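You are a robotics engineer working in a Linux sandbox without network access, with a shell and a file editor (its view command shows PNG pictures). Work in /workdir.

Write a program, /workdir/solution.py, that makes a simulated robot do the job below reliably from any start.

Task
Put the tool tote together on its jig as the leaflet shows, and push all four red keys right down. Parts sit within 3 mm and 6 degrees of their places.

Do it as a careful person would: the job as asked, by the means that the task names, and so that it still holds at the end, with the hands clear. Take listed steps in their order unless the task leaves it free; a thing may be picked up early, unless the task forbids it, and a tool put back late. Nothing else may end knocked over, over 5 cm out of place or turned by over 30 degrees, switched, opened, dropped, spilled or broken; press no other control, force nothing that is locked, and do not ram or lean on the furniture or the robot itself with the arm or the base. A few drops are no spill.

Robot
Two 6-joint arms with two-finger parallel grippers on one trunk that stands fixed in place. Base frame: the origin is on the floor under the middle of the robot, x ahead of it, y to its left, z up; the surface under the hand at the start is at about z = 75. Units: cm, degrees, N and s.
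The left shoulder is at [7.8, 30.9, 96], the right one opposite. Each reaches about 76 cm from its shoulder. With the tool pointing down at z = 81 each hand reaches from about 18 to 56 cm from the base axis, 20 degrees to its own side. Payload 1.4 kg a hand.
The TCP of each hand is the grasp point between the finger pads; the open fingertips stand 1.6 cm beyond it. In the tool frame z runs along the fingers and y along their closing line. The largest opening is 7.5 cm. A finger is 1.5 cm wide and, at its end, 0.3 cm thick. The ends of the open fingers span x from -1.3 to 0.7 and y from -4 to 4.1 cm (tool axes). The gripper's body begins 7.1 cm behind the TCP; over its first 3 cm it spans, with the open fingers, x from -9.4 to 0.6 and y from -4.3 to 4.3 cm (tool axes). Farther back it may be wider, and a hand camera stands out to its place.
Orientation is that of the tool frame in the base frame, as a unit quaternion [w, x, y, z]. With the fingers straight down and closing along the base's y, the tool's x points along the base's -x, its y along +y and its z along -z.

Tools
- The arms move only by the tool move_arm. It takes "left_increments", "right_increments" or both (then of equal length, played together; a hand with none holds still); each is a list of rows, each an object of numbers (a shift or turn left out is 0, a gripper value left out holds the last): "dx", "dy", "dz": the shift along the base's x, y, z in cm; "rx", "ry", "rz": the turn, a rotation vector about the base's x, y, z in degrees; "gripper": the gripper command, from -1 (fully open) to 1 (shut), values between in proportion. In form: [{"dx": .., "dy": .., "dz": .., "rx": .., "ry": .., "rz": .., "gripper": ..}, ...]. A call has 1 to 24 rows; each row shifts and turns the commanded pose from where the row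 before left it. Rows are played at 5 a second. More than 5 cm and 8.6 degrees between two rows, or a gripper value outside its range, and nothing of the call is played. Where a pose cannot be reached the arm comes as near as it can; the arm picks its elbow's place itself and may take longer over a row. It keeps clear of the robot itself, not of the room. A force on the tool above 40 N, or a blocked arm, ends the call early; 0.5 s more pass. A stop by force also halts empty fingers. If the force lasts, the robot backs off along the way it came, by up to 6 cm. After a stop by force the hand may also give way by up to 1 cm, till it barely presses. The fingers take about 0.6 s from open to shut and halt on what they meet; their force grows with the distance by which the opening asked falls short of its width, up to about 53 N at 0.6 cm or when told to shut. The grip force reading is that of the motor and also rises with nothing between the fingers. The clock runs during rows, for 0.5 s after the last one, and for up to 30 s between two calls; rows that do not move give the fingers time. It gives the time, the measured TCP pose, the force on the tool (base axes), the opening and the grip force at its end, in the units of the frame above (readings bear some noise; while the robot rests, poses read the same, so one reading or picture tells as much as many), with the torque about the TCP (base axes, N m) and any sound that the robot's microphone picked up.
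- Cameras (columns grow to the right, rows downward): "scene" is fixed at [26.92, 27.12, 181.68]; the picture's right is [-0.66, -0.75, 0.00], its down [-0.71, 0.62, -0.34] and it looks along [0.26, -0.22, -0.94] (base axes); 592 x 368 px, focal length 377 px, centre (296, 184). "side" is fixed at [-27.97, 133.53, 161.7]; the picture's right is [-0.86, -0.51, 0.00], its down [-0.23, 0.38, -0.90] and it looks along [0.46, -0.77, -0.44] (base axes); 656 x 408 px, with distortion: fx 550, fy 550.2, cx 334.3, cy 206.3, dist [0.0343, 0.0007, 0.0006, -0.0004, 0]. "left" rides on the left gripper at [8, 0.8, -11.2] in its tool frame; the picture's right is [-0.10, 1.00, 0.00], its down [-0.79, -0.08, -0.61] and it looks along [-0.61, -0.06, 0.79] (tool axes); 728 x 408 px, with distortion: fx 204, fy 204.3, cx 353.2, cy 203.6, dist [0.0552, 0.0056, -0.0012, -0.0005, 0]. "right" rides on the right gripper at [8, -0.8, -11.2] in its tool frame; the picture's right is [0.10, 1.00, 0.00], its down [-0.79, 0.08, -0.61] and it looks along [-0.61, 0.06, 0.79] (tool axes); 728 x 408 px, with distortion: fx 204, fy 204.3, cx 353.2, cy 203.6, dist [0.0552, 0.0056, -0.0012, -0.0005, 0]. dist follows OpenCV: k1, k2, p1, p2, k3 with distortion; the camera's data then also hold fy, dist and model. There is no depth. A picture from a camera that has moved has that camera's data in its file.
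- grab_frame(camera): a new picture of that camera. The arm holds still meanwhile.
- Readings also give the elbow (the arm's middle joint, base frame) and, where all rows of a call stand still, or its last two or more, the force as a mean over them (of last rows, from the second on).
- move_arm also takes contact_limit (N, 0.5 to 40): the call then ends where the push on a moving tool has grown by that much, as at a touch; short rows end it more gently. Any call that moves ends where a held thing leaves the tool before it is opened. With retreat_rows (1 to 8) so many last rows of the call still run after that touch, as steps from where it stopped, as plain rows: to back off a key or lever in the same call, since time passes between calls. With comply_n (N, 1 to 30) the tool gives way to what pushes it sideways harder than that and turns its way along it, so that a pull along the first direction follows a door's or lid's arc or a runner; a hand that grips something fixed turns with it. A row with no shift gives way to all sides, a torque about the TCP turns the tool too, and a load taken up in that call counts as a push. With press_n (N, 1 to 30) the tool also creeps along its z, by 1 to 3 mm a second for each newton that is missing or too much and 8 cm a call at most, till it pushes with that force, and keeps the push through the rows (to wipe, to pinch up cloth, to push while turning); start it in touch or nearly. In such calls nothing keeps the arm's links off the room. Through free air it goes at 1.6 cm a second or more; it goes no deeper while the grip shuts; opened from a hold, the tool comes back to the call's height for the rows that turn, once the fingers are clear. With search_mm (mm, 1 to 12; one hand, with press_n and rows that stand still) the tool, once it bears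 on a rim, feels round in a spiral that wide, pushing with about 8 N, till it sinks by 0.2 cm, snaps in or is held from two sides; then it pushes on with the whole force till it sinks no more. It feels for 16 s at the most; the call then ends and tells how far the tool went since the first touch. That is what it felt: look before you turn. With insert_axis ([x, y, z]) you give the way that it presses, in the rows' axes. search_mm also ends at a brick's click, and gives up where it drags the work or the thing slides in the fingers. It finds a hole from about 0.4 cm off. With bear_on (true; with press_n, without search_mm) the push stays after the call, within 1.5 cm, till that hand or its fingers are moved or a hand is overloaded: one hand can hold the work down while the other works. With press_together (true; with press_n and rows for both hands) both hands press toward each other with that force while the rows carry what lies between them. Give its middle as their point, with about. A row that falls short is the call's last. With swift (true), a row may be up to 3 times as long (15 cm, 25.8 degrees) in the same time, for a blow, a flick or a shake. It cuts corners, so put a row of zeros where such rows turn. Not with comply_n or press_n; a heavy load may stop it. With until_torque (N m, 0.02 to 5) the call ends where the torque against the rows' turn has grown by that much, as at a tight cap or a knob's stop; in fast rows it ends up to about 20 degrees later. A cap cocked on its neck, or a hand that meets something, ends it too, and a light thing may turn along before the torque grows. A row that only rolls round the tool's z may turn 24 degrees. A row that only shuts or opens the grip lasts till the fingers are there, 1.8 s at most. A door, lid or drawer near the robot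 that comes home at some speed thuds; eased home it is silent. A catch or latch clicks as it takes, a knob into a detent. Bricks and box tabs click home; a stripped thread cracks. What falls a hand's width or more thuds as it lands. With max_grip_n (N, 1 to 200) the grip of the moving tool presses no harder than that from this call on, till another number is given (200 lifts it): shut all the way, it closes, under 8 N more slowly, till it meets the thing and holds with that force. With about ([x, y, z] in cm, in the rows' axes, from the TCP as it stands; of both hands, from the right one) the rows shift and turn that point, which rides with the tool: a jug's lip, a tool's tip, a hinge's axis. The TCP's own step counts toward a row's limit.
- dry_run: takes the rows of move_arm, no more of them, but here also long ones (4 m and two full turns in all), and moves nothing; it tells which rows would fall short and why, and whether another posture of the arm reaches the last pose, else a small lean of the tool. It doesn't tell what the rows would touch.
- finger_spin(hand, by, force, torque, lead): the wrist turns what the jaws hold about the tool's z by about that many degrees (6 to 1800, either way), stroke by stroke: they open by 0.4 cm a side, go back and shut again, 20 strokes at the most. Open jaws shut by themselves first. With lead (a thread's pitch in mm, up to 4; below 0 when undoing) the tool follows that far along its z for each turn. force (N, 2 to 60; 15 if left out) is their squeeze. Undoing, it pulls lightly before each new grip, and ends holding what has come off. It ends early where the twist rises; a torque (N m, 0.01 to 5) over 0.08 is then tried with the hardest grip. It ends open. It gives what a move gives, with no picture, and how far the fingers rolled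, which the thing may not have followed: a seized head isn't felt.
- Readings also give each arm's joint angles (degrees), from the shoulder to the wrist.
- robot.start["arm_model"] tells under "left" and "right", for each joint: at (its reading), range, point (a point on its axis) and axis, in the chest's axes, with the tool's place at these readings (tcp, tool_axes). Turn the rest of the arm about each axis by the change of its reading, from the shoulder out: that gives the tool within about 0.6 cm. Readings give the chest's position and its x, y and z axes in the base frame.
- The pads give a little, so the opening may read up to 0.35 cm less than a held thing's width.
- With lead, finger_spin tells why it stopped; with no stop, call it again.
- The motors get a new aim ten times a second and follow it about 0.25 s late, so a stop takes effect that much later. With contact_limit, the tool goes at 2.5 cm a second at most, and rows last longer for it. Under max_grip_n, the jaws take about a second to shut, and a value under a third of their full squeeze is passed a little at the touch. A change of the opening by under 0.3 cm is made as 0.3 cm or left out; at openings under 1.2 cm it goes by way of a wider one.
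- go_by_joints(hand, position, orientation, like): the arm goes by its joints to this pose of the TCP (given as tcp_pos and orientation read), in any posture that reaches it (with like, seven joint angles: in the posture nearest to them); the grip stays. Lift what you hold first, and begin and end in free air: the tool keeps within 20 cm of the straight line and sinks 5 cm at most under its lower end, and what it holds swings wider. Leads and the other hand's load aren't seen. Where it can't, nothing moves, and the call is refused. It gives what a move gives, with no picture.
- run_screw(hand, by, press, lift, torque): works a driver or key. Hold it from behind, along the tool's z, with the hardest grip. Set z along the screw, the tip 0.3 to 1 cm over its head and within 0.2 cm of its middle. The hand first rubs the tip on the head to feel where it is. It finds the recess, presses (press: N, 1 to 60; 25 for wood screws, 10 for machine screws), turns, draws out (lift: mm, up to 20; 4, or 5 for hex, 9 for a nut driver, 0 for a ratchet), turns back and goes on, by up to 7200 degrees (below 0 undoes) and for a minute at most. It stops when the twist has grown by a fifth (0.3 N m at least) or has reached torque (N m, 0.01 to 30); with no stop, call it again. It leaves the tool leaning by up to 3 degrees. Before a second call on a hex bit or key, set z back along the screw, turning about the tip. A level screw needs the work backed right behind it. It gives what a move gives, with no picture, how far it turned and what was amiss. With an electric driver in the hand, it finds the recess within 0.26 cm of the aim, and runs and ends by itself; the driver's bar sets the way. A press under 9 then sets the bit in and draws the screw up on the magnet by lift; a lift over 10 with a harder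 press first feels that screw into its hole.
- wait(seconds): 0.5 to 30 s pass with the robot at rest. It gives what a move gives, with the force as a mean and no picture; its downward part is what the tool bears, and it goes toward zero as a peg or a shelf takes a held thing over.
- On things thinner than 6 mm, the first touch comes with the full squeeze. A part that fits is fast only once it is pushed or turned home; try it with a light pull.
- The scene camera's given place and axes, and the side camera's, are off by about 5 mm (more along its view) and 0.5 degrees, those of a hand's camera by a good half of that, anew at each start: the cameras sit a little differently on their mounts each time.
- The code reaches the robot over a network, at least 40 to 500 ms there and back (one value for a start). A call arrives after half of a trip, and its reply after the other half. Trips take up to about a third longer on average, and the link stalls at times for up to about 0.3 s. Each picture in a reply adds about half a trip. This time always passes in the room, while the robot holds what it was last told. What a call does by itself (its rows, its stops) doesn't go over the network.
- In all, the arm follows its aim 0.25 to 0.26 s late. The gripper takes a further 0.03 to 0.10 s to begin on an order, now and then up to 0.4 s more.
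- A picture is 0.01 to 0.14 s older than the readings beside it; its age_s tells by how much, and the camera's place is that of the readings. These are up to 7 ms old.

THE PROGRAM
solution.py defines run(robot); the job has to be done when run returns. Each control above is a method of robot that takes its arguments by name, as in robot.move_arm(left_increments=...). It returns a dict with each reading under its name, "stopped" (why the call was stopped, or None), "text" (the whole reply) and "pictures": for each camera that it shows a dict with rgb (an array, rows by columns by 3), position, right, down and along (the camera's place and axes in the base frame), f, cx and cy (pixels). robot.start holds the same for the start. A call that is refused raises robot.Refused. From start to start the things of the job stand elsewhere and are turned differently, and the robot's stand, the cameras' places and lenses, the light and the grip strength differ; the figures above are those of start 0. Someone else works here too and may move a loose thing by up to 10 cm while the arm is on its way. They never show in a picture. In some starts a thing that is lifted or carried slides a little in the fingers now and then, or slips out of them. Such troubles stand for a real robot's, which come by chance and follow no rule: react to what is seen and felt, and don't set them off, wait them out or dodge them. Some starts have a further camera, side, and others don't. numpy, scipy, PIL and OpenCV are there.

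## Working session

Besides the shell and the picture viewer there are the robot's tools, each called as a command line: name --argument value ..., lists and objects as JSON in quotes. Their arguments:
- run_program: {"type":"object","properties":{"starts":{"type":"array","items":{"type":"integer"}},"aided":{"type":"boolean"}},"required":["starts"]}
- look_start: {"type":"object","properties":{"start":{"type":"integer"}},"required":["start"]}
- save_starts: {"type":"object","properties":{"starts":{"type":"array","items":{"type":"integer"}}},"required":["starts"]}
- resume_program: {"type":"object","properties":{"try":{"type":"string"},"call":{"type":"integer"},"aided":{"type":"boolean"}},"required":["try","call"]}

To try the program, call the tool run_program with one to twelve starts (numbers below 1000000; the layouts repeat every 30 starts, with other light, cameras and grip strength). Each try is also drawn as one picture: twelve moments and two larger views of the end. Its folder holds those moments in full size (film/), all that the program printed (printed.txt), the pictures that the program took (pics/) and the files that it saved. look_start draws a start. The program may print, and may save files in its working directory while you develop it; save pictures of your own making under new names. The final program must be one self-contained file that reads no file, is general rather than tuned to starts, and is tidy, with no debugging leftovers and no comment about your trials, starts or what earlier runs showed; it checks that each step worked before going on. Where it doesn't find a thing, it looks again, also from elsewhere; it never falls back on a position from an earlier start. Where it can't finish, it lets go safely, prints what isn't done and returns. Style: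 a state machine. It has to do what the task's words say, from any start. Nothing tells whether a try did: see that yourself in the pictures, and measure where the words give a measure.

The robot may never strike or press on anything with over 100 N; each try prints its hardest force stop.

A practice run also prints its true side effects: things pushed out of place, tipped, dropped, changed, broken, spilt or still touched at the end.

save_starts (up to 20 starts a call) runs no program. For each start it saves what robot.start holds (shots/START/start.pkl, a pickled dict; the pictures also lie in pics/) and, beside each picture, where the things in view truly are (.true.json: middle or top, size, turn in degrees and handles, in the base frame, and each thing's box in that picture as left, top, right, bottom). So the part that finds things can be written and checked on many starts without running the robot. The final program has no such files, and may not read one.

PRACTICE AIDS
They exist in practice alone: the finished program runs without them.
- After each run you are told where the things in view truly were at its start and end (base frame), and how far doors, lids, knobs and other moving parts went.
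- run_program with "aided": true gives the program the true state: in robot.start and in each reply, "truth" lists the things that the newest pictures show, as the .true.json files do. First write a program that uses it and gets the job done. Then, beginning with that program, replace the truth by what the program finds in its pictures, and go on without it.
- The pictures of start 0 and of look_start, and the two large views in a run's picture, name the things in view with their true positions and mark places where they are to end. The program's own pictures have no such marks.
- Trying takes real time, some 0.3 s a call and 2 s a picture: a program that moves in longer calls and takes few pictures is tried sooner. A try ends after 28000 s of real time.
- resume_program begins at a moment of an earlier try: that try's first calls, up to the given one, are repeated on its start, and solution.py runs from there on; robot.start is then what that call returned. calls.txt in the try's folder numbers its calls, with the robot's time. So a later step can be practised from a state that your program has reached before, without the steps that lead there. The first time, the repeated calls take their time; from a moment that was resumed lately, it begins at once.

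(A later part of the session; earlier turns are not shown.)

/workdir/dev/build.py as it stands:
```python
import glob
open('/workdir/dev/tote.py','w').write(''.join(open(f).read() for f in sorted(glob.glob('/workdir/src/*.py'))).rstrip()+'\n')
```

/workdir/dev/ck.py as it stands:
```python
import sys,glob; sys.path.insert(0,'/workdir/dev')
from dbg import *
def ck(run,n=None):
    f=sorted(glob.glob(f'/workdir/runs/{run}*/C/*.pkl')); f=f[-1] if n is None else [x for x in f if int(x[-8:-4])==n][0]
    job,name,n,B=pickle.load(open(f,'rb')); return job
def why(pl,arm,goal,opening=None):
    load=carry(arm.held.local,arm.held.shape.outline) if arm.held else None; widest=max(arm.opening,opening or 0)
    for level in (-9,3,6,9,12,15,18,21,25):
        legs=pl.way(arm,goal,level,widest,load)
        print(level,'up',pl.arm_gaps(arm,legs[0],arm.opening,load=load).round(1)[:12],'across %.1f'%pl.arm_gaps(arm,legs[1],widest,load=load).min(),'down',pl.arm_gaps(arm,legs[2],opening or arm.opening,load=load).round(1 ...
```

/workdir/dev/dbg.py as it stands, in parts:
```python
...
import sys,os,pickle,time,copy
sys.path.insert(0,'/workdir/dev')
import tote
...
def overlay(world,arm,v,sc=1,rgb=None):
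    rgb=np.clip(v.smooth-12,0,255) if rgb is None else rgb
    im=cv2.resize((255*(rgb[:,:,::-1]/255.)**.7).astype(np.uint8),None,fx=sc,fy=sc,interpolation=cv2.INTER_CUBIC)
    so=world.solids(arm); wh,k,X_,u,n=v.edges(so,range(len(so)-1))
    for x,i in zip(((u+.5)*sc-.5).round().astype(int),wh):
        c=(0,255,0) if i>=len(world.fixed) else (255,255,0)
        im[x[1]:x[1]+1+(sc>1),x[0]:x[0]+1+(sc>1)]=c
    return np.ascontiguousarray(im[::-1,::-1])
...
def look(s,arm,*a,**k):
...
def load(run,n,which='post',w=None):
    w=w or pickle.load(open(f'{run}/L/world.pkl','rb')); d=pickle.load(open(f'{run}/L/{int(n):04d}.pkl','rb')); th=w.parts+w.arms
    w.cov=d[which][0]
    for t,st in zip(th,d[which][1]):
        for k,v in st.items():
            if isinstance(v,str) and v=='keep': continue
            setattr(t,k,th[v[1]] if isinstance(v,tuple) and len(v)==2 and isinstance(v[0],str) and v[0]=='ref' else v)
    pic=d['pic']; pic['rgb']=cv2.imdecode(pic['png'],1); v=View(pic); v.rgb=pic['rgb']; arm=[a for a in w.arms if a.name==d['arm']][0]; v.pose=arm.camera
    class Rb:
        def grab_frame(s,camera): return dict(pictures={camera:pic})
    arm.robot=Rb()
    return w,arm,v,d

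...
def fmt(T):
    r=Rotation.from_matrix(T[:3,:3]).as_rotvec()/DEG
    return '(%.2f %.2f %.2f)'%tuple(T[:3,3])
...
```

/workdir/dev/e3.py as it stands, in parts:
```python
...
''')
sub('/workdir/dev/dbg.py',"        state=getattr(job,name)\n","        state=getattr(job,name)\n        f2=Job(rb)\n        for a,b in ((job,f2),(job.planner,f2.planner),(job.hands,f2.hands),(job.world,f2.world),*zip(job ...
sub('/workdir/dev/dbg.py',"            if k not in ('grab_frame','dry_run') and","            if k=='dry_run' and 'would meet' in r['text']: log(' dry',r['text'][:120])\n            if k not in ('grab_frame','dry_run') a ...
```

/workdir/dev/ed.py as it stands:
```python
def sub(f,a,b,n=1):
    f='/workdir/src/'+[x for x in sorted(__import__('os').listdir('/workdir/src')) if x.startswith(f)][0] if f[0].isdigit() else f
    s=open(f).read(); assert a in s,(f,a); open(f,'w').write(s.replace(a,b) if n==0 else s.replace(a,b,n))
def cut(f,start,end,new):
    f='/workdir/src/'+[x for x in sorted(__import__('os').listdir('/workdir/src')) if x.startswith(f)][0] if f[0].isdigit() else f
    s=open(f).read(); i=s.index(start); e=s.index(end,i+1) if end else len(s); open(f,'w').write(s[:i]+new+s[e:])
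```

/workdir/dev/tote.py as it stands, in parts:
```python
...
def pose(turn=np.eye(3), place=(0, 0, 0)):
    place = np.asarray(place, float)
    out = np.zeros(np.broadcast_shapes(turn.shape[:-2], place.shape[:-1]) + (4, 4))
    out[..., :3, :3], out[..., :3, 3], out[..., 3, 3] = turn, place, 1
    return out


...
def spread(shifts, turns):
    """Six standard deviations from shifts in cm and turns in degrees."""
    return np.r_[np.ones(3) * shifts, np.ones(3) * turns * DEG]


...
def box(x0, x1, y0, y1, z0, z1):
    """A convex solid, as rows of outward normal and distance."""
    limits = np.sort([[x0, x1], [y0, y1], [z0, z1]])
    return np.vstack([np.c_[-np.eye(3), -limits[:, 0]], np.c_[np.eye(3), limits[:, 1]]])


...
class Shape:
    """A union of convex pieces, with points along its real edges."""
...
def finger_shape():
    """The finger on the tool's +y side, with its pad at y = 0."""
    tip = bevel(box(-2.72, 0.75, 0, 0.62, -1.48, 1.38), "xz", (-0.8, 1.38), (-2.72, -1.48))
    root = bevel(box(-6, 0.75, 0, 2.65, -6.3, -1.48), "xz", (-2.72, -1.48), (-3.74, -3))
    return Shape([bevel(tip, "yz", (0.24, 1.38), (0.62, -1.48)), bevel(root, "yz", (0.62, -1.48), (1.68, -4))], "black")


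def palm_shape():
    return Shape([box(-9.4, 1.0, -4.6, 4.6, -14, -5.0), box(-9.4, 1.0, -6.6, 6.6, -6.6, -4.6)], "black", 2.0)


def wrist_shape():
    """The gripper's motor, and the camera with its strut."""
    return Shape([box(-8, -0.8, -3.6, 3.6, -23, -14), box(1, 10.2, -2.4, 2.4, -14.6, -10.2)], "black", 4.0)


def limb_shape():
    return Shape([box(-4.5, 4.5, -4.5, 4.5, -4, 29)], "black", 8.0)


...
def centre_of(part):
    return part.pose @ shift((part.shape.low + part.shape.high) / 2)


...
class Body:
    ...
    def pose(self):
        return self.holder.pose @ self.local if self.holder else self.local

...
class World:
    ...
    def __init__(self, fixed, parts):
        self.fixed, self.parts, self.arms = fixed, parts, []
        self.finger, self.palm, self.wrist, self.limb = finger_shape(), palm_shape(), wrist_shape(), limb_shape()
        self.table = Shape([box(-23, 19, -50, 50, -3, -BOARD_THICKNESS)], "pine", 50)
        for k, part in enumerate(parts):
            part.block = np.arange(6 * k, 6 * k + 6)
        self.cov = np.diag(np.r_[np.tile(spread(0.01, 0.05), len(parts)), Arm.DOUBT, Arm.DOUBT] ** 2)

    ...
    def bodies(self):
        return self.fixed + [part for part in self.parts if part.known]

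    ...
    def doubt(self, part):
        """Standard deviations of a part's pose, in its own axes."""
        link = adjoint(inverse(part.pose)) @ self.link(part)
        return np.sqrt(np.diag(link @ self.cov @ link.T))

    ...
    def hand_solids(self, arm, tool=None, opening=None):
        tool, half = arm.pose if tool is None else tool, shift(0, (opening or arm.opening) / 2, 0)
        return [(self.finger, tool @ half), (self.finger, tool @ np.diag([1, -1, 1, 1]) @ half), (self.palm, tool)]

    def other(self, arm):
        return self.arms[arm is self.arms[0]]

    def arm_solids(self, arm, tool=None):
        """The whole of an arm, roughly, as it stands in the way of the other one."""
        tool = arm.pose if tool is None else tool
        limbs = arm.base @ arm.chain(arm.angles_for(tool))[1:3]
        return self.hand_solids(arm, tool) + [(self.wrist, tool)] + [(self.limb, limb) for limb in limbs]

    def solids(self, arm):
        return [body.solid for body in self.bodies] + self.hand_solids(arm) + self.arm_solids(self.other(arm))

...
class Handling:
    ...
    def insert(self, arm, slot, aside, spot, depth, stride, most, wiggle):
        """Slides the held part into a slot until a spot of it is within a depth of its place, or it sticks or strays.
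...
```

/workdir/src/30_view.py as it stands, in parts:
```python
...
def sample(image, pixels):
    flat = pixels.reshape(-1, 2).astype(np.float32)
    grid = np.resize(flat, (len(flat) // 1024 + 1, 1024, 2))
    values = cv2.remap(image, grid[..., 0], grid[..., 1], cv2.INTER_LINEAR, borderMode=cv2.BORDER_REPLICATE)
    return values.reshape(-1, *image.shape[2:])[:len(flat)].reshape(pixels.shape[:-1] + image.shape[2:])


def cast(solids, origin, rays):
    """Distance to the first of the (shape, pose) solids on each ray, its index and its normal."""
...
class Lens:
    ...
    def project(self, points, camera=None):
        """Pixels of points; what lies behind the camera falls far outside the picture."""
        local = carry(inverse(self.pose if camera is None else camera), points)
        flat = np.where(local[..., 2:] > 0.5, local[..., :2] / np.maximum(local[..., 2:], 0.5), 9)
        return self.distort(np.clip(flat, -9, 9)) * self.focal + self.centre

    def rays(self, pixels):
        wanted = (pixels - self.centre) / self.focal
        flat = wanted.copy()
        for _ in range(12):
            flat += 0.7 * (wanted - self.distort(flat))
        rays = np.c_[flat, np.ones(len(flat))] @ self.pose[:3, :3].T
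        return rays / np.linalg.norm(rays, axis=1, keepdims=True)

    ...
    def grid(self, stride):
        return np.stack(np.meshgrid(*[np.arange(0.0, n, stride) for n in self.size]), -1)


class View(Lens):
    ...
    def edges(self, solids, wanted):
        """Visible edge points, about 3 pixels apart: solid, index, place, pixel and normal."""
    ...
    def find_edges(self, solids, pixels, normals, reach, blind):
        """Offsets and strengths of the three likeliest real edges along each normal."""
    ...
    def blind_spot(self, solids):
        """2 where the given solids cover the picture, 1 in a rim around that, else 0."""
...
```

View /workdir/v/a.png

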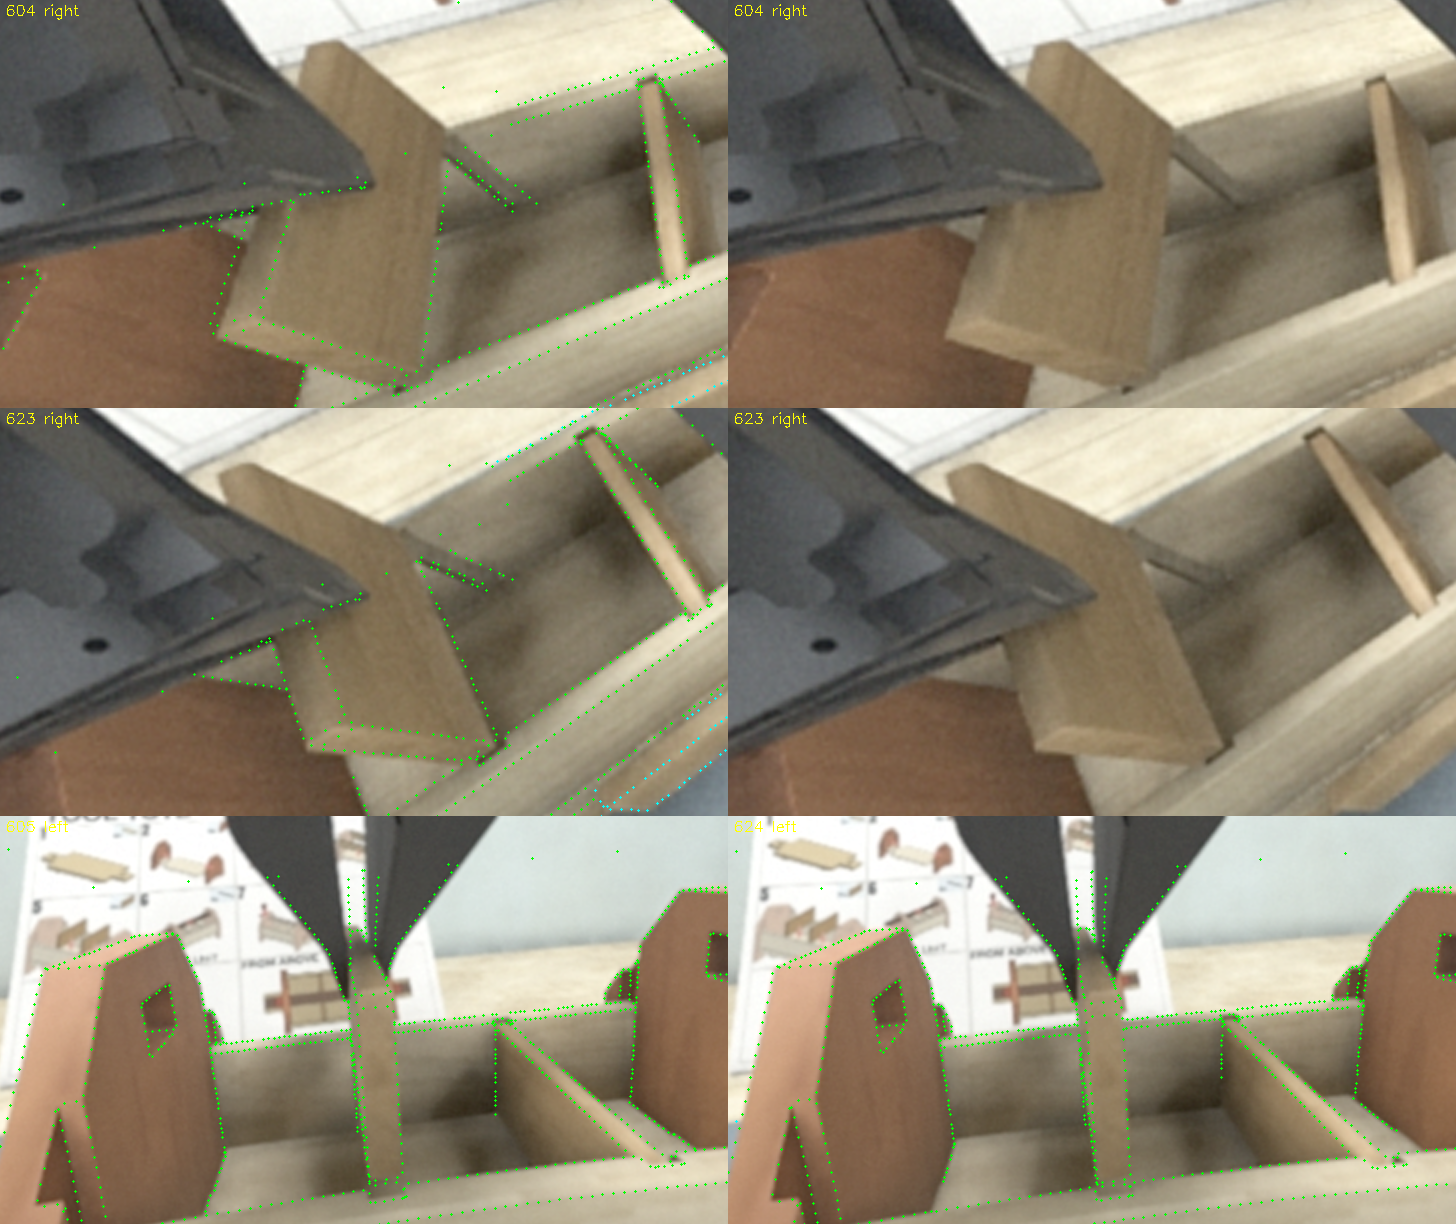

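```bash
cd /workdir && cat > /tmp/e.py <<'E'
import sys; sys.path.insert(0,'/workdir/dev')
from ed import *
sub('20','''def palm_shape():
    return Shape([box(-9.4, 1.0, -4.6, 4.6, -14, -5.0), box(-9.4, 1.0, -6.6, 6.6, -6.6, -4.6)], "black", 2.0)
''','''def carriage_shape():
    """The broad root of that finger."""
    return Shape([box(-9.4, 1.0, 0, 2.85, -6.6, -4.6)], "black", 2.0)


def palm_shape():
    return Shape([box(-9.4, 1.0, -4.6, 4.6, -14, -5.9)], "black", 2.0)
''')
sub('50','''        self.finger, self.palm, self.wrist, self.limb = finger_shape(), palm_shape(), wrist_shape(), limb_shape()
''','''        self.finger, self.carriage, self.palm = finger_shape(), carriage_shape(), palm_shape()
        self.wrist, self.limb = wrist_shape(), limb_shape()
''')
sub('50','''        return [(self.finger, tool @ half), (self.finger, tool @ np.diag([1, -1, 1, 1]) @ half), (self.palm, tool)]
''','''        jaws = (tool @ half, tool @ np.diag([1, -1, 1, 1]) @ half)
        return [*itertools.product((self.finger, self.carriage), jaws), (self.palm, tool)]
''')
sub('/workdir/dev/dbg.py','''    w.cov=d[which][0]
''','''    w.cov=d[which][0]; w.carriage,w.palm=carriage_shape(),palm_shape()
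''')
E
python /tmp/e.py && python dev/build.py && cat > dev/g6.py <<'E'
import sys; sys.path.insert(0,'dev')
from ck import *
ims=[]
for run,n in (('030_start10',604),('030_start10',623),('030_start10',605),('030_start10',666),('030_start5',91),('030_start10',885)):
    w,arm,v,d=load('runs/'+run,n,'pre'); v2=w.look(arm); print(n,{b.name:round(s,2) for b,s in v2.shares.items() if b.block is not None})
    im=overlay(w,arm,v2)
    for so,c in ((w.hand_solids(arm),(0,0,255)),(w.hand_solids(w.other(arm)),(255,0,255))):
        b=v2.blind_spot(so)[::-1,::-1]; im[(b==1)&(np.indices(b.shape).sum(0)%3==0)]=c
    ims.append(im)
cv2.imwrite('v/a.png',np.vstack([np.hstack(ims[i:i+2]) for i in range(0,6,2)]))
E
OMP_NUM_THREADS=1 python dev/g6.py
```

```text
604 {'bottom': np.float64(0.68), 'end': np.float64(0.77), 'side': np.float64(0.63), 'divider': np.float64(0.49), 'key': np.float64(0.8)}
623 {'bottom': np.float64(0.92), 'end': np.float64(0.46), 'side': np.float64(0.7), 'divider': np.float64(0.15), 'key': np.float64(0.95)}
605 {'bottom': np.float64(1.0), 'end': np.float64(0.75), 'side': np.float64(0.72), 'divider': np.float64(0.16)}
666 {}
91 {'bottom': np.float64(0.9), 'end': np.float64(0.78), 'side': np.float64(0.54)}
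885 {'bottom': np.float64(0.78), 'end': np.float64(0.83), 'key': np.float64(0.92)}
```

View /workdir/v/a.png

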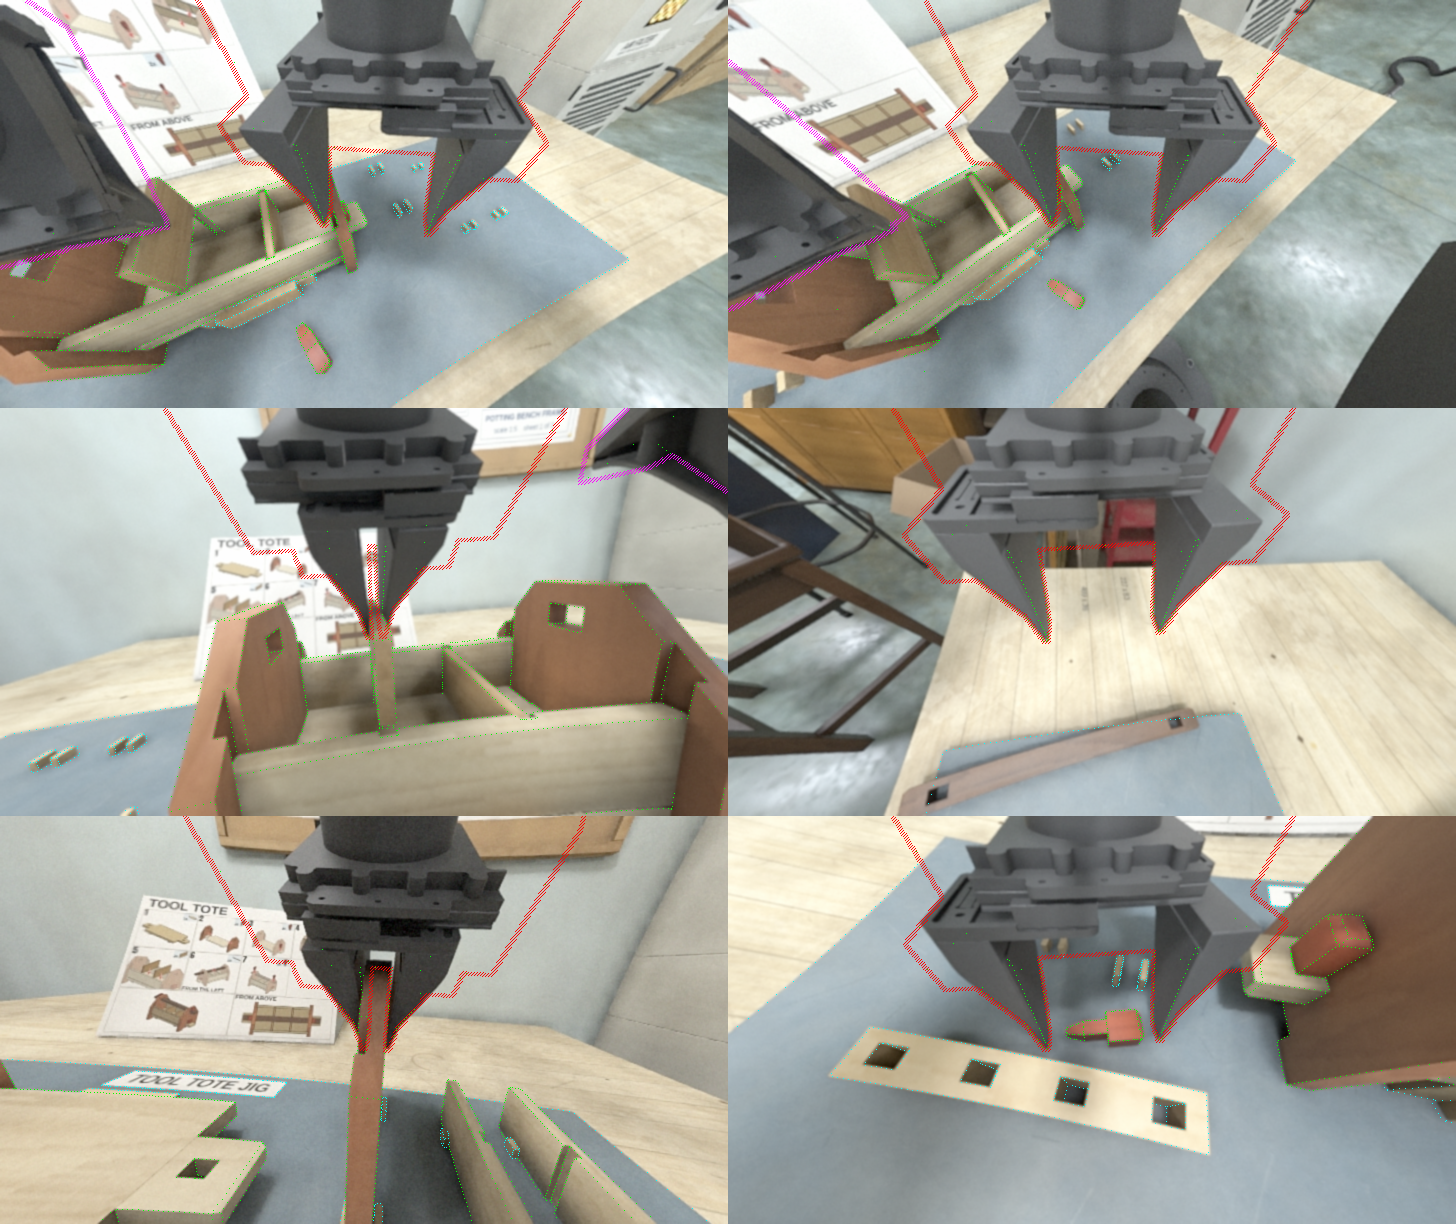

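```bash
cd /workdir && cat > /tmp/e.py <<'E'
import sys; sys.path.insert(0,'/workdir/dev')
from ed import *
sub('20','box(-9.4, 1.0, 0, 2.85, -6.6, -4.6)','box(-9.4, 0.8, 0, 2.75, -6.8, -5.1)')
sub('20','box(-9.4, 1.0, -4.6, 4.6, -14, -5.9)','box(-9.4, 0.7, -4.4, 4.4, -14, -6.7)')
E
python /tmp/e.py && python dev/build.py && OMP_NUM_THREADS=1 python dev/g6.py
```

```text
604 {'bottom': np.float64(0.68), 'end': np.float64(0.77), 'side': np.float64(0.63), 'divider': np.float64(0.44), 'key': np.float64(0.8)}
623 {'bottom': np.float64(0.92), 'end': np.float64(0.46), 'side': np.float64(0.71), 'divider': np.float64(0.16), 'key': np.float64(0.95)}
605 {'bottom': np.float64(1.0), 'end': np.float64(0.75), 'side': np.float64(0.72), 'divider': np.float64(0.16)}
666 {}
91 {'bottom': np.float64(0.9), 'end': np.float64(0.77), 'side': np.float64(0.54)}
885 {'bottom': np.float64(0.79), 'end': np.float64(0.84), 'key': np.float64(0.92)}
```

View /workdir/v/a.png

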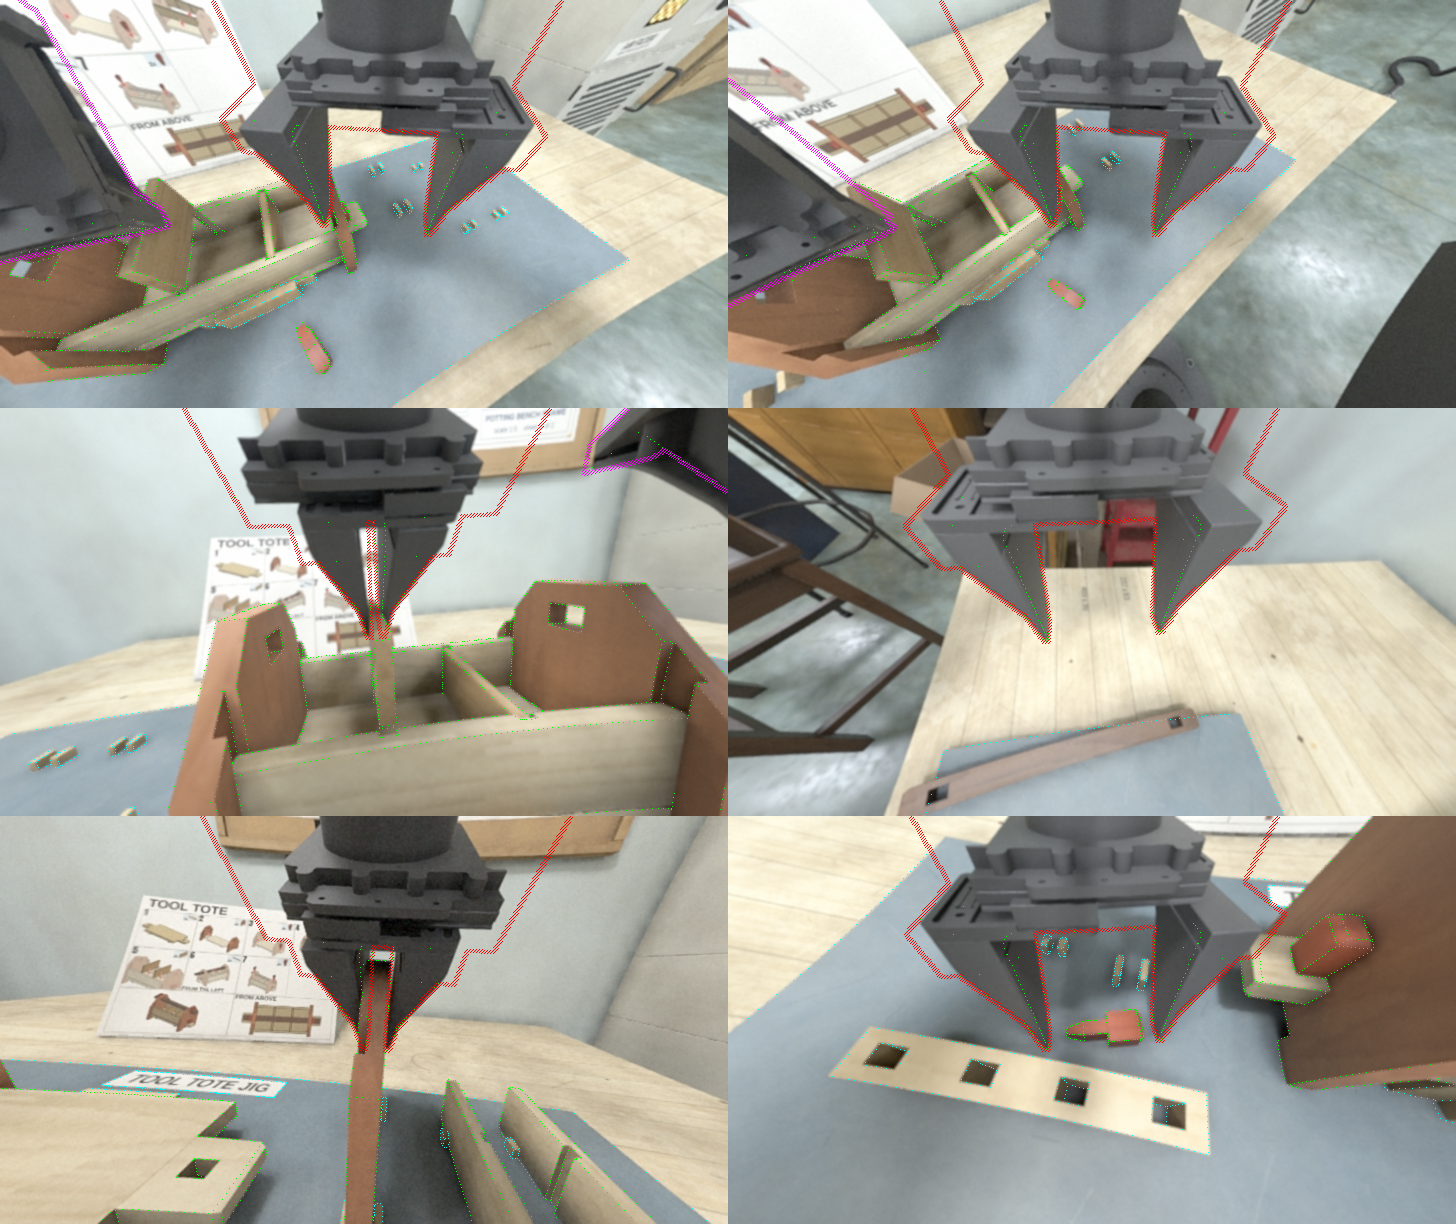

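```bash
cd /workdir && cat > dev/g6.py <<'E'
"""g6.py run n,scale ... : refit with the present code; held part's edges coloured by agreement"""
import sys; sys.path.insert(0,'dev')
from ck import *
ims=[]
for a in sys.argv[2:]:
    n,sc=a.split(','); sc=float(sc)
    w,arm,v,d=load('runs/'+sys.argv[1],int(n),'pre'); v2=w.look(arm); p=[a.held for a in w.arms if a.held][0]; print(n,v2.shares.get(p),fmt(centre_of(p)),w.doubt(p)/spread(1,1))
    so=w.solids(arm); wh,k,X_,u,nn=v2.edges(so,[w.bodies.index(p)])
    blind=np.maximum(v2.blind_spot(w.hand_solids(arm)),np.minimum(v2.blind_spot(w.arm_solids(w.other(arm))[:2]),1))
    off,st,plain=v2.find_edges(so,u,nn,3,blind)
    x,y=np.array([727,407])-v2.project(centre_of(p)[None,:3,3])[0]; W,H=728,408
    M=np.array([[-sc,0,W/2-.5+sc*(727-x)],[0,-sc,H/2-.5+sc*(407-y)]],float)
    im=cv2.warpAffine(np.ascontiguousarray((255*(v.rgb[:,:,::-1]/255.)**.7).astype(np.uint8)),M,(W,H),flags=cv2.INTER_CUBIC)
    for q,o,s,pl in zip((u@M[:,:2].T+M[:,2]).round().astype(int),off,st,plain):
        ok=((np.abs(o)<1)&(s>.1)).any(); cv2.circle(im,tuple(map(int,q)),1,(0,255,0) if ok else (0,0,255) if pl else (255,0,0),-1)
    ims.append(im)
if len(ims)%2: ims.append(ims[0]*0)
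cv2.imwrite('v/a.png',np.vstack([np.hstack(ims[i:i+2]) for i in range(0,len(ims),2)]))
E
OMP_NUM_THREADS=1 python dev/g6.py 030_start10 604,3 623,3 605,3 611,3
```

```text
604 0.435751165889407 (-0.18 3.49 11.50) [0.05 0.04 0.05 0.44 0.65 0.27]
623 0.1632254464285714 (-0.16 3.49 11.52) [0.08 0.03 0.06 0.45 0.81 0.37]
605 0.16080389144905277 (-0.21 3.49 11.41) [0.06 0.03 0.07 0.4  0.82 0.29]
611 0.29112081513828236 (-0.03 3.33 10.71) [0.07 0.04 0.07 0.43 0.78 0.29]
```

View /workdir/v/a.png

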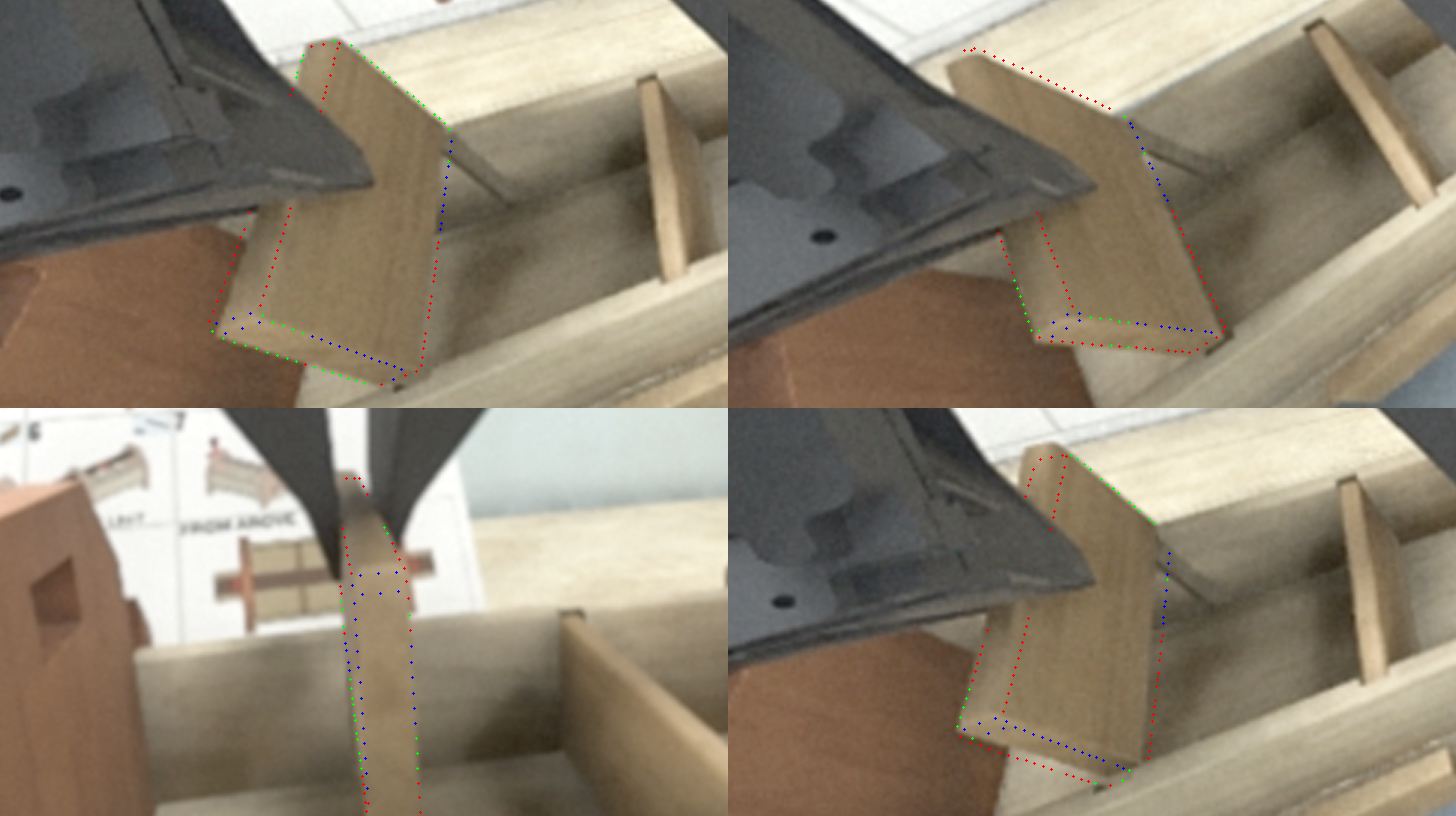

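```bash
cd /workdir && cat > dev/g4.py <<'E'
import sys; sys.path.insert(0,'dev')
from ck import *
import glob
np.set_printoptions(precision=2,suppress=True,linewidth=200)
for run in ('030_start10','030_start7','030_start13','024_start2'):
    D={}; w=None
    fs=sorted(glob.glob(f'runs/{run}/L/0*.pkl'))
    for f in fs[::6]:
        w,arm,v,d=load('runs/'+run,int(f[-8:-4]),w=w)
        g=v.grid(4); so=w.solids(arm); _,wh,nn=cast(so,v.pose[:3,3],v.rays(g.reshape(-1,2))); wh=wh.reshape(g.shape[:2]); nz=nn[:,2].reshape(wh.shape)
        for i,b in enumerate(w.bodies):
            for nm,mm in (('top',nz>.8),('wall',abs(nz)<.3)):
                m=cv2.erode(((wh==i)&mm).astype(np.uint8),np.ones((3,3)))>0
                if m.any() and b.name in('bottom','side','divider','block','rack','end'): D.setdefault((b.name,nm),[]).append(sample(v.tone,g[m])-np.r_[arm.tint,0])
    print(run)
    for k in sorted(D):
        a=np.vstack(D[k]); print('  ',k,len(a),np.percentile(a[:,0],[15,50,85]),np.percentile(a[:,1],[15,50,85]),np.percentile(a[:,2],[15,50,85]))
E
OMP_NUM_THREADS=1 python dev/g4.py
```

```text
030_start10
   ('block', 'top') 369 [0.14 0.16 0.18] [0.3  0.34 0.38] [5.   5.18 5.27]
   ('block', 'wall') 1230 [0.13 0.16 0.18] [0.3  0.34 0.37] [4.33 4.83 4.89]
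   ('bottom', 'top') 14599 [0.07 0.09 0.11] [0.22 0.24 0.27] [4.95 5.28 5.42]
   ('bottom', 'wall') 468 [0.07 0.09 0.1 ] [0.23 0.25 0.26] [4.52 4.83 4.98]
   ('divider', 'top') 33 [0.15 0.17 0.19] [0.3  0.33 0.35] [4.37 4.51 4.65]
   ('divider', 'wall') 1318 [0.15 0.2  0.22] [0.32 0.37 0.41] [4.05 4.42 4.58]
   ('end', 'top') 1998 [0.29 0.33 0.35] [0.24 0.31 0.33] [4.52 4.9  5.15]
   ('end', 'wall') 58600 [0.3  0.36 0.39] [0.27 0.35 0.38] [4.14 4.27 4.52]
   ('rack', 'top') 3443 [0.06 0.09 0.11] [0.23 0.26 0.28] [5.18 5.39 5.45]
   ('rack', 'wall') 3822 [0.08 0.1  0.12] [0.26 0.28 0.31] [4.27 4.42 4.85]
   ('side', 'top') 768 [0.09 0.1  0.11] [0.23 0.25 0.26] [4.88 5.19 5.35]
   ('side', 'wall') 11159 [0.08 0.1  0.12] [0.24 0.26 0.29] [4.49 4.84 5.08]
030_start7
   ('block', 'top') 457 [0.14 0.16 0.18] [0.32 0.36 0.37] [4.72 4.88 5.17]
   ('block', 'wall') 1390 [0.13 0.15 0.18] [0.3  0.34 0.37] [4.25 4.5  4.62]
   ('bottom', 'top') 17063 [0.08 0.09 0.11] [0.22 0.25 0.28] [4.76 5.16 5.28]
   ('bottom', 'wall') 563 [0.07 0.09 0.11] [0.24 0.25 0.27] [4.36 4.58 4.75]
   ('divider', 'top') 70 [0.16 0.17 0.19] [0.32 0.35 0.37] [4.34 4.63 5.05]
   ('divider', 'wall') 811 [0.19 0.22 0.23] [0.36 0.4  0.43] [3.94 4.22 4.44]
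   ('end', 'top') 2067 [0.32 0.34 0.35] [0.3  0.33 0.34] [4.25 4.85 4.94]
   ('end', 'wall') 24661 [0.33 0.37 0.4 ] [0.33 0.37 0.41] [4.   4.19 4.45]
   ('rack', 'top') 1459 [0.08 0.1  0.12] [0.24 0.25 0.28] [5.25 5.29 5.34]
   ('rack', 'wall') 2093 [0.08 0.1  0.13] [0.26 0.29 0.31] [4.24 4.41 4.66]
   ('side', 'top') 1017 [0.08 0.1  0.12] [0.24 0.26 0.29] [4.44 5.02 5.2 ]
   ('side', 'wall') 11852 [0.09 0.1  0.13] [0.25 0.27 0.3 ] [4.33 4.67 4.88]
030_start13
   ('block', 'top') 480 [0.15 0.18 0.19] [0.33 0.37 0.39] [4.69 4.88 5.19]
   ('block', 'wall') 2555 [0.14 0.16 0.18] [0.31 0.34 0.38] [4.44 4.61 4.7 ]
   ('bottom', 'top') 14184 [0.08 0.09 0.11] [0.23 0.25 0.28] [4.72 5.14 5.32]
   ('bottom', 'wall') 896 [0.07 0.09 0.1 ] [0.23 0.25 0.27] [4.46 4.63 4.75]
   ('divider', 'top') 45 [0.15 0.16 0.18] [0.3  0.33 0.36] [4.26 4.39 5.03]
   ('divider', 'wall') 863 [0.2  0.22 0.23] [0.37 0.4  0.42] [4.11 4.29 4.39]
   ('end', 'top') 1004 [0.29 0.32 0.34] [0.25 0.31 0.33] [3.97 4.93 5.01]
   ('end', 'wall') 36395 [0.31 0.36 0.39] [0.29 0.35 0.39] [4.08 4.26 4.44]
   ('rack', 'top') 2291 [0.09 0.11 0.13] [0.25 0.28 0.31] [4.99 5.26 5.32]
   ('rack', 'wall') 2935 [0.1  0.12 0.13] [0.27 0.29 0.31] [4.32 4.72 4.85]
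   ('side', 'top') 596 [0.09 0.1  0.12] [0.24 0.28 0.3 ] [4.43 4.65 5.14]
   ('side', 'wall') 16006 [0.07 0.1  0.12] [0.23 0.26 0.29] [4.31 4.66 4.91]
024_start2
   ('block', 'top') 539 [0.15 0.18 0.19] [0.33 0.36 0.38] [4.5  4.7  5.01]
   ('block', 'wall') 1907 [0.13 0.16 0.18] [0.31 0.34 0.37] [4.15 4.42 4.51]
   ('bottom', 'top') 14847 [0.08 0.09 0.12] [0.23 0.25 0.28] [4.49 4.92 5.13]
   ('bottom', 'wall') 895 [0.07 0.09 0.11] [0.23 0.25 0.27] [4.27 4.43 4.55]
   ('divider', 'top') 122 [0.15 0.17 0.2 ] [0.31 0.33 0.36] [4.05 4.24 4.86]
   ('divider', 'wall') 1919 [0.18 0.21 0.24] [0.34 0.39 0.43] [3.86 4.07 4.35]
   ('end', 'top') 2411 [0.3  0.33 0.35] [0.28 0.31 0.33] [4.13 4.72 4.82]
   ('end', 'wall') 38007 [0.32 0.36 0.39] [0.3  0.36 0.4 ] [3.88 4.02 4.22]
   ('rack', 'top') 1053 [0.1  0.11 0.13] [0.25 0.27 0.3 ] [5.08 5.19 5.24]
   ('rack', 'wall') 2279 [0.1  0.12 0.14] [0.28 0.3  0.31] [4.22 4.53 4.66]
   ('side', 'top') 1101 [0.08 0.1  0.12] [0.24 0.29 0.31] [4.19 4.33 5.01]
   ('side', 'wall') 11797 [0.09 0.1  0.14] [0.25 0.27 0.31] [4.16 4.49 4.72]
```

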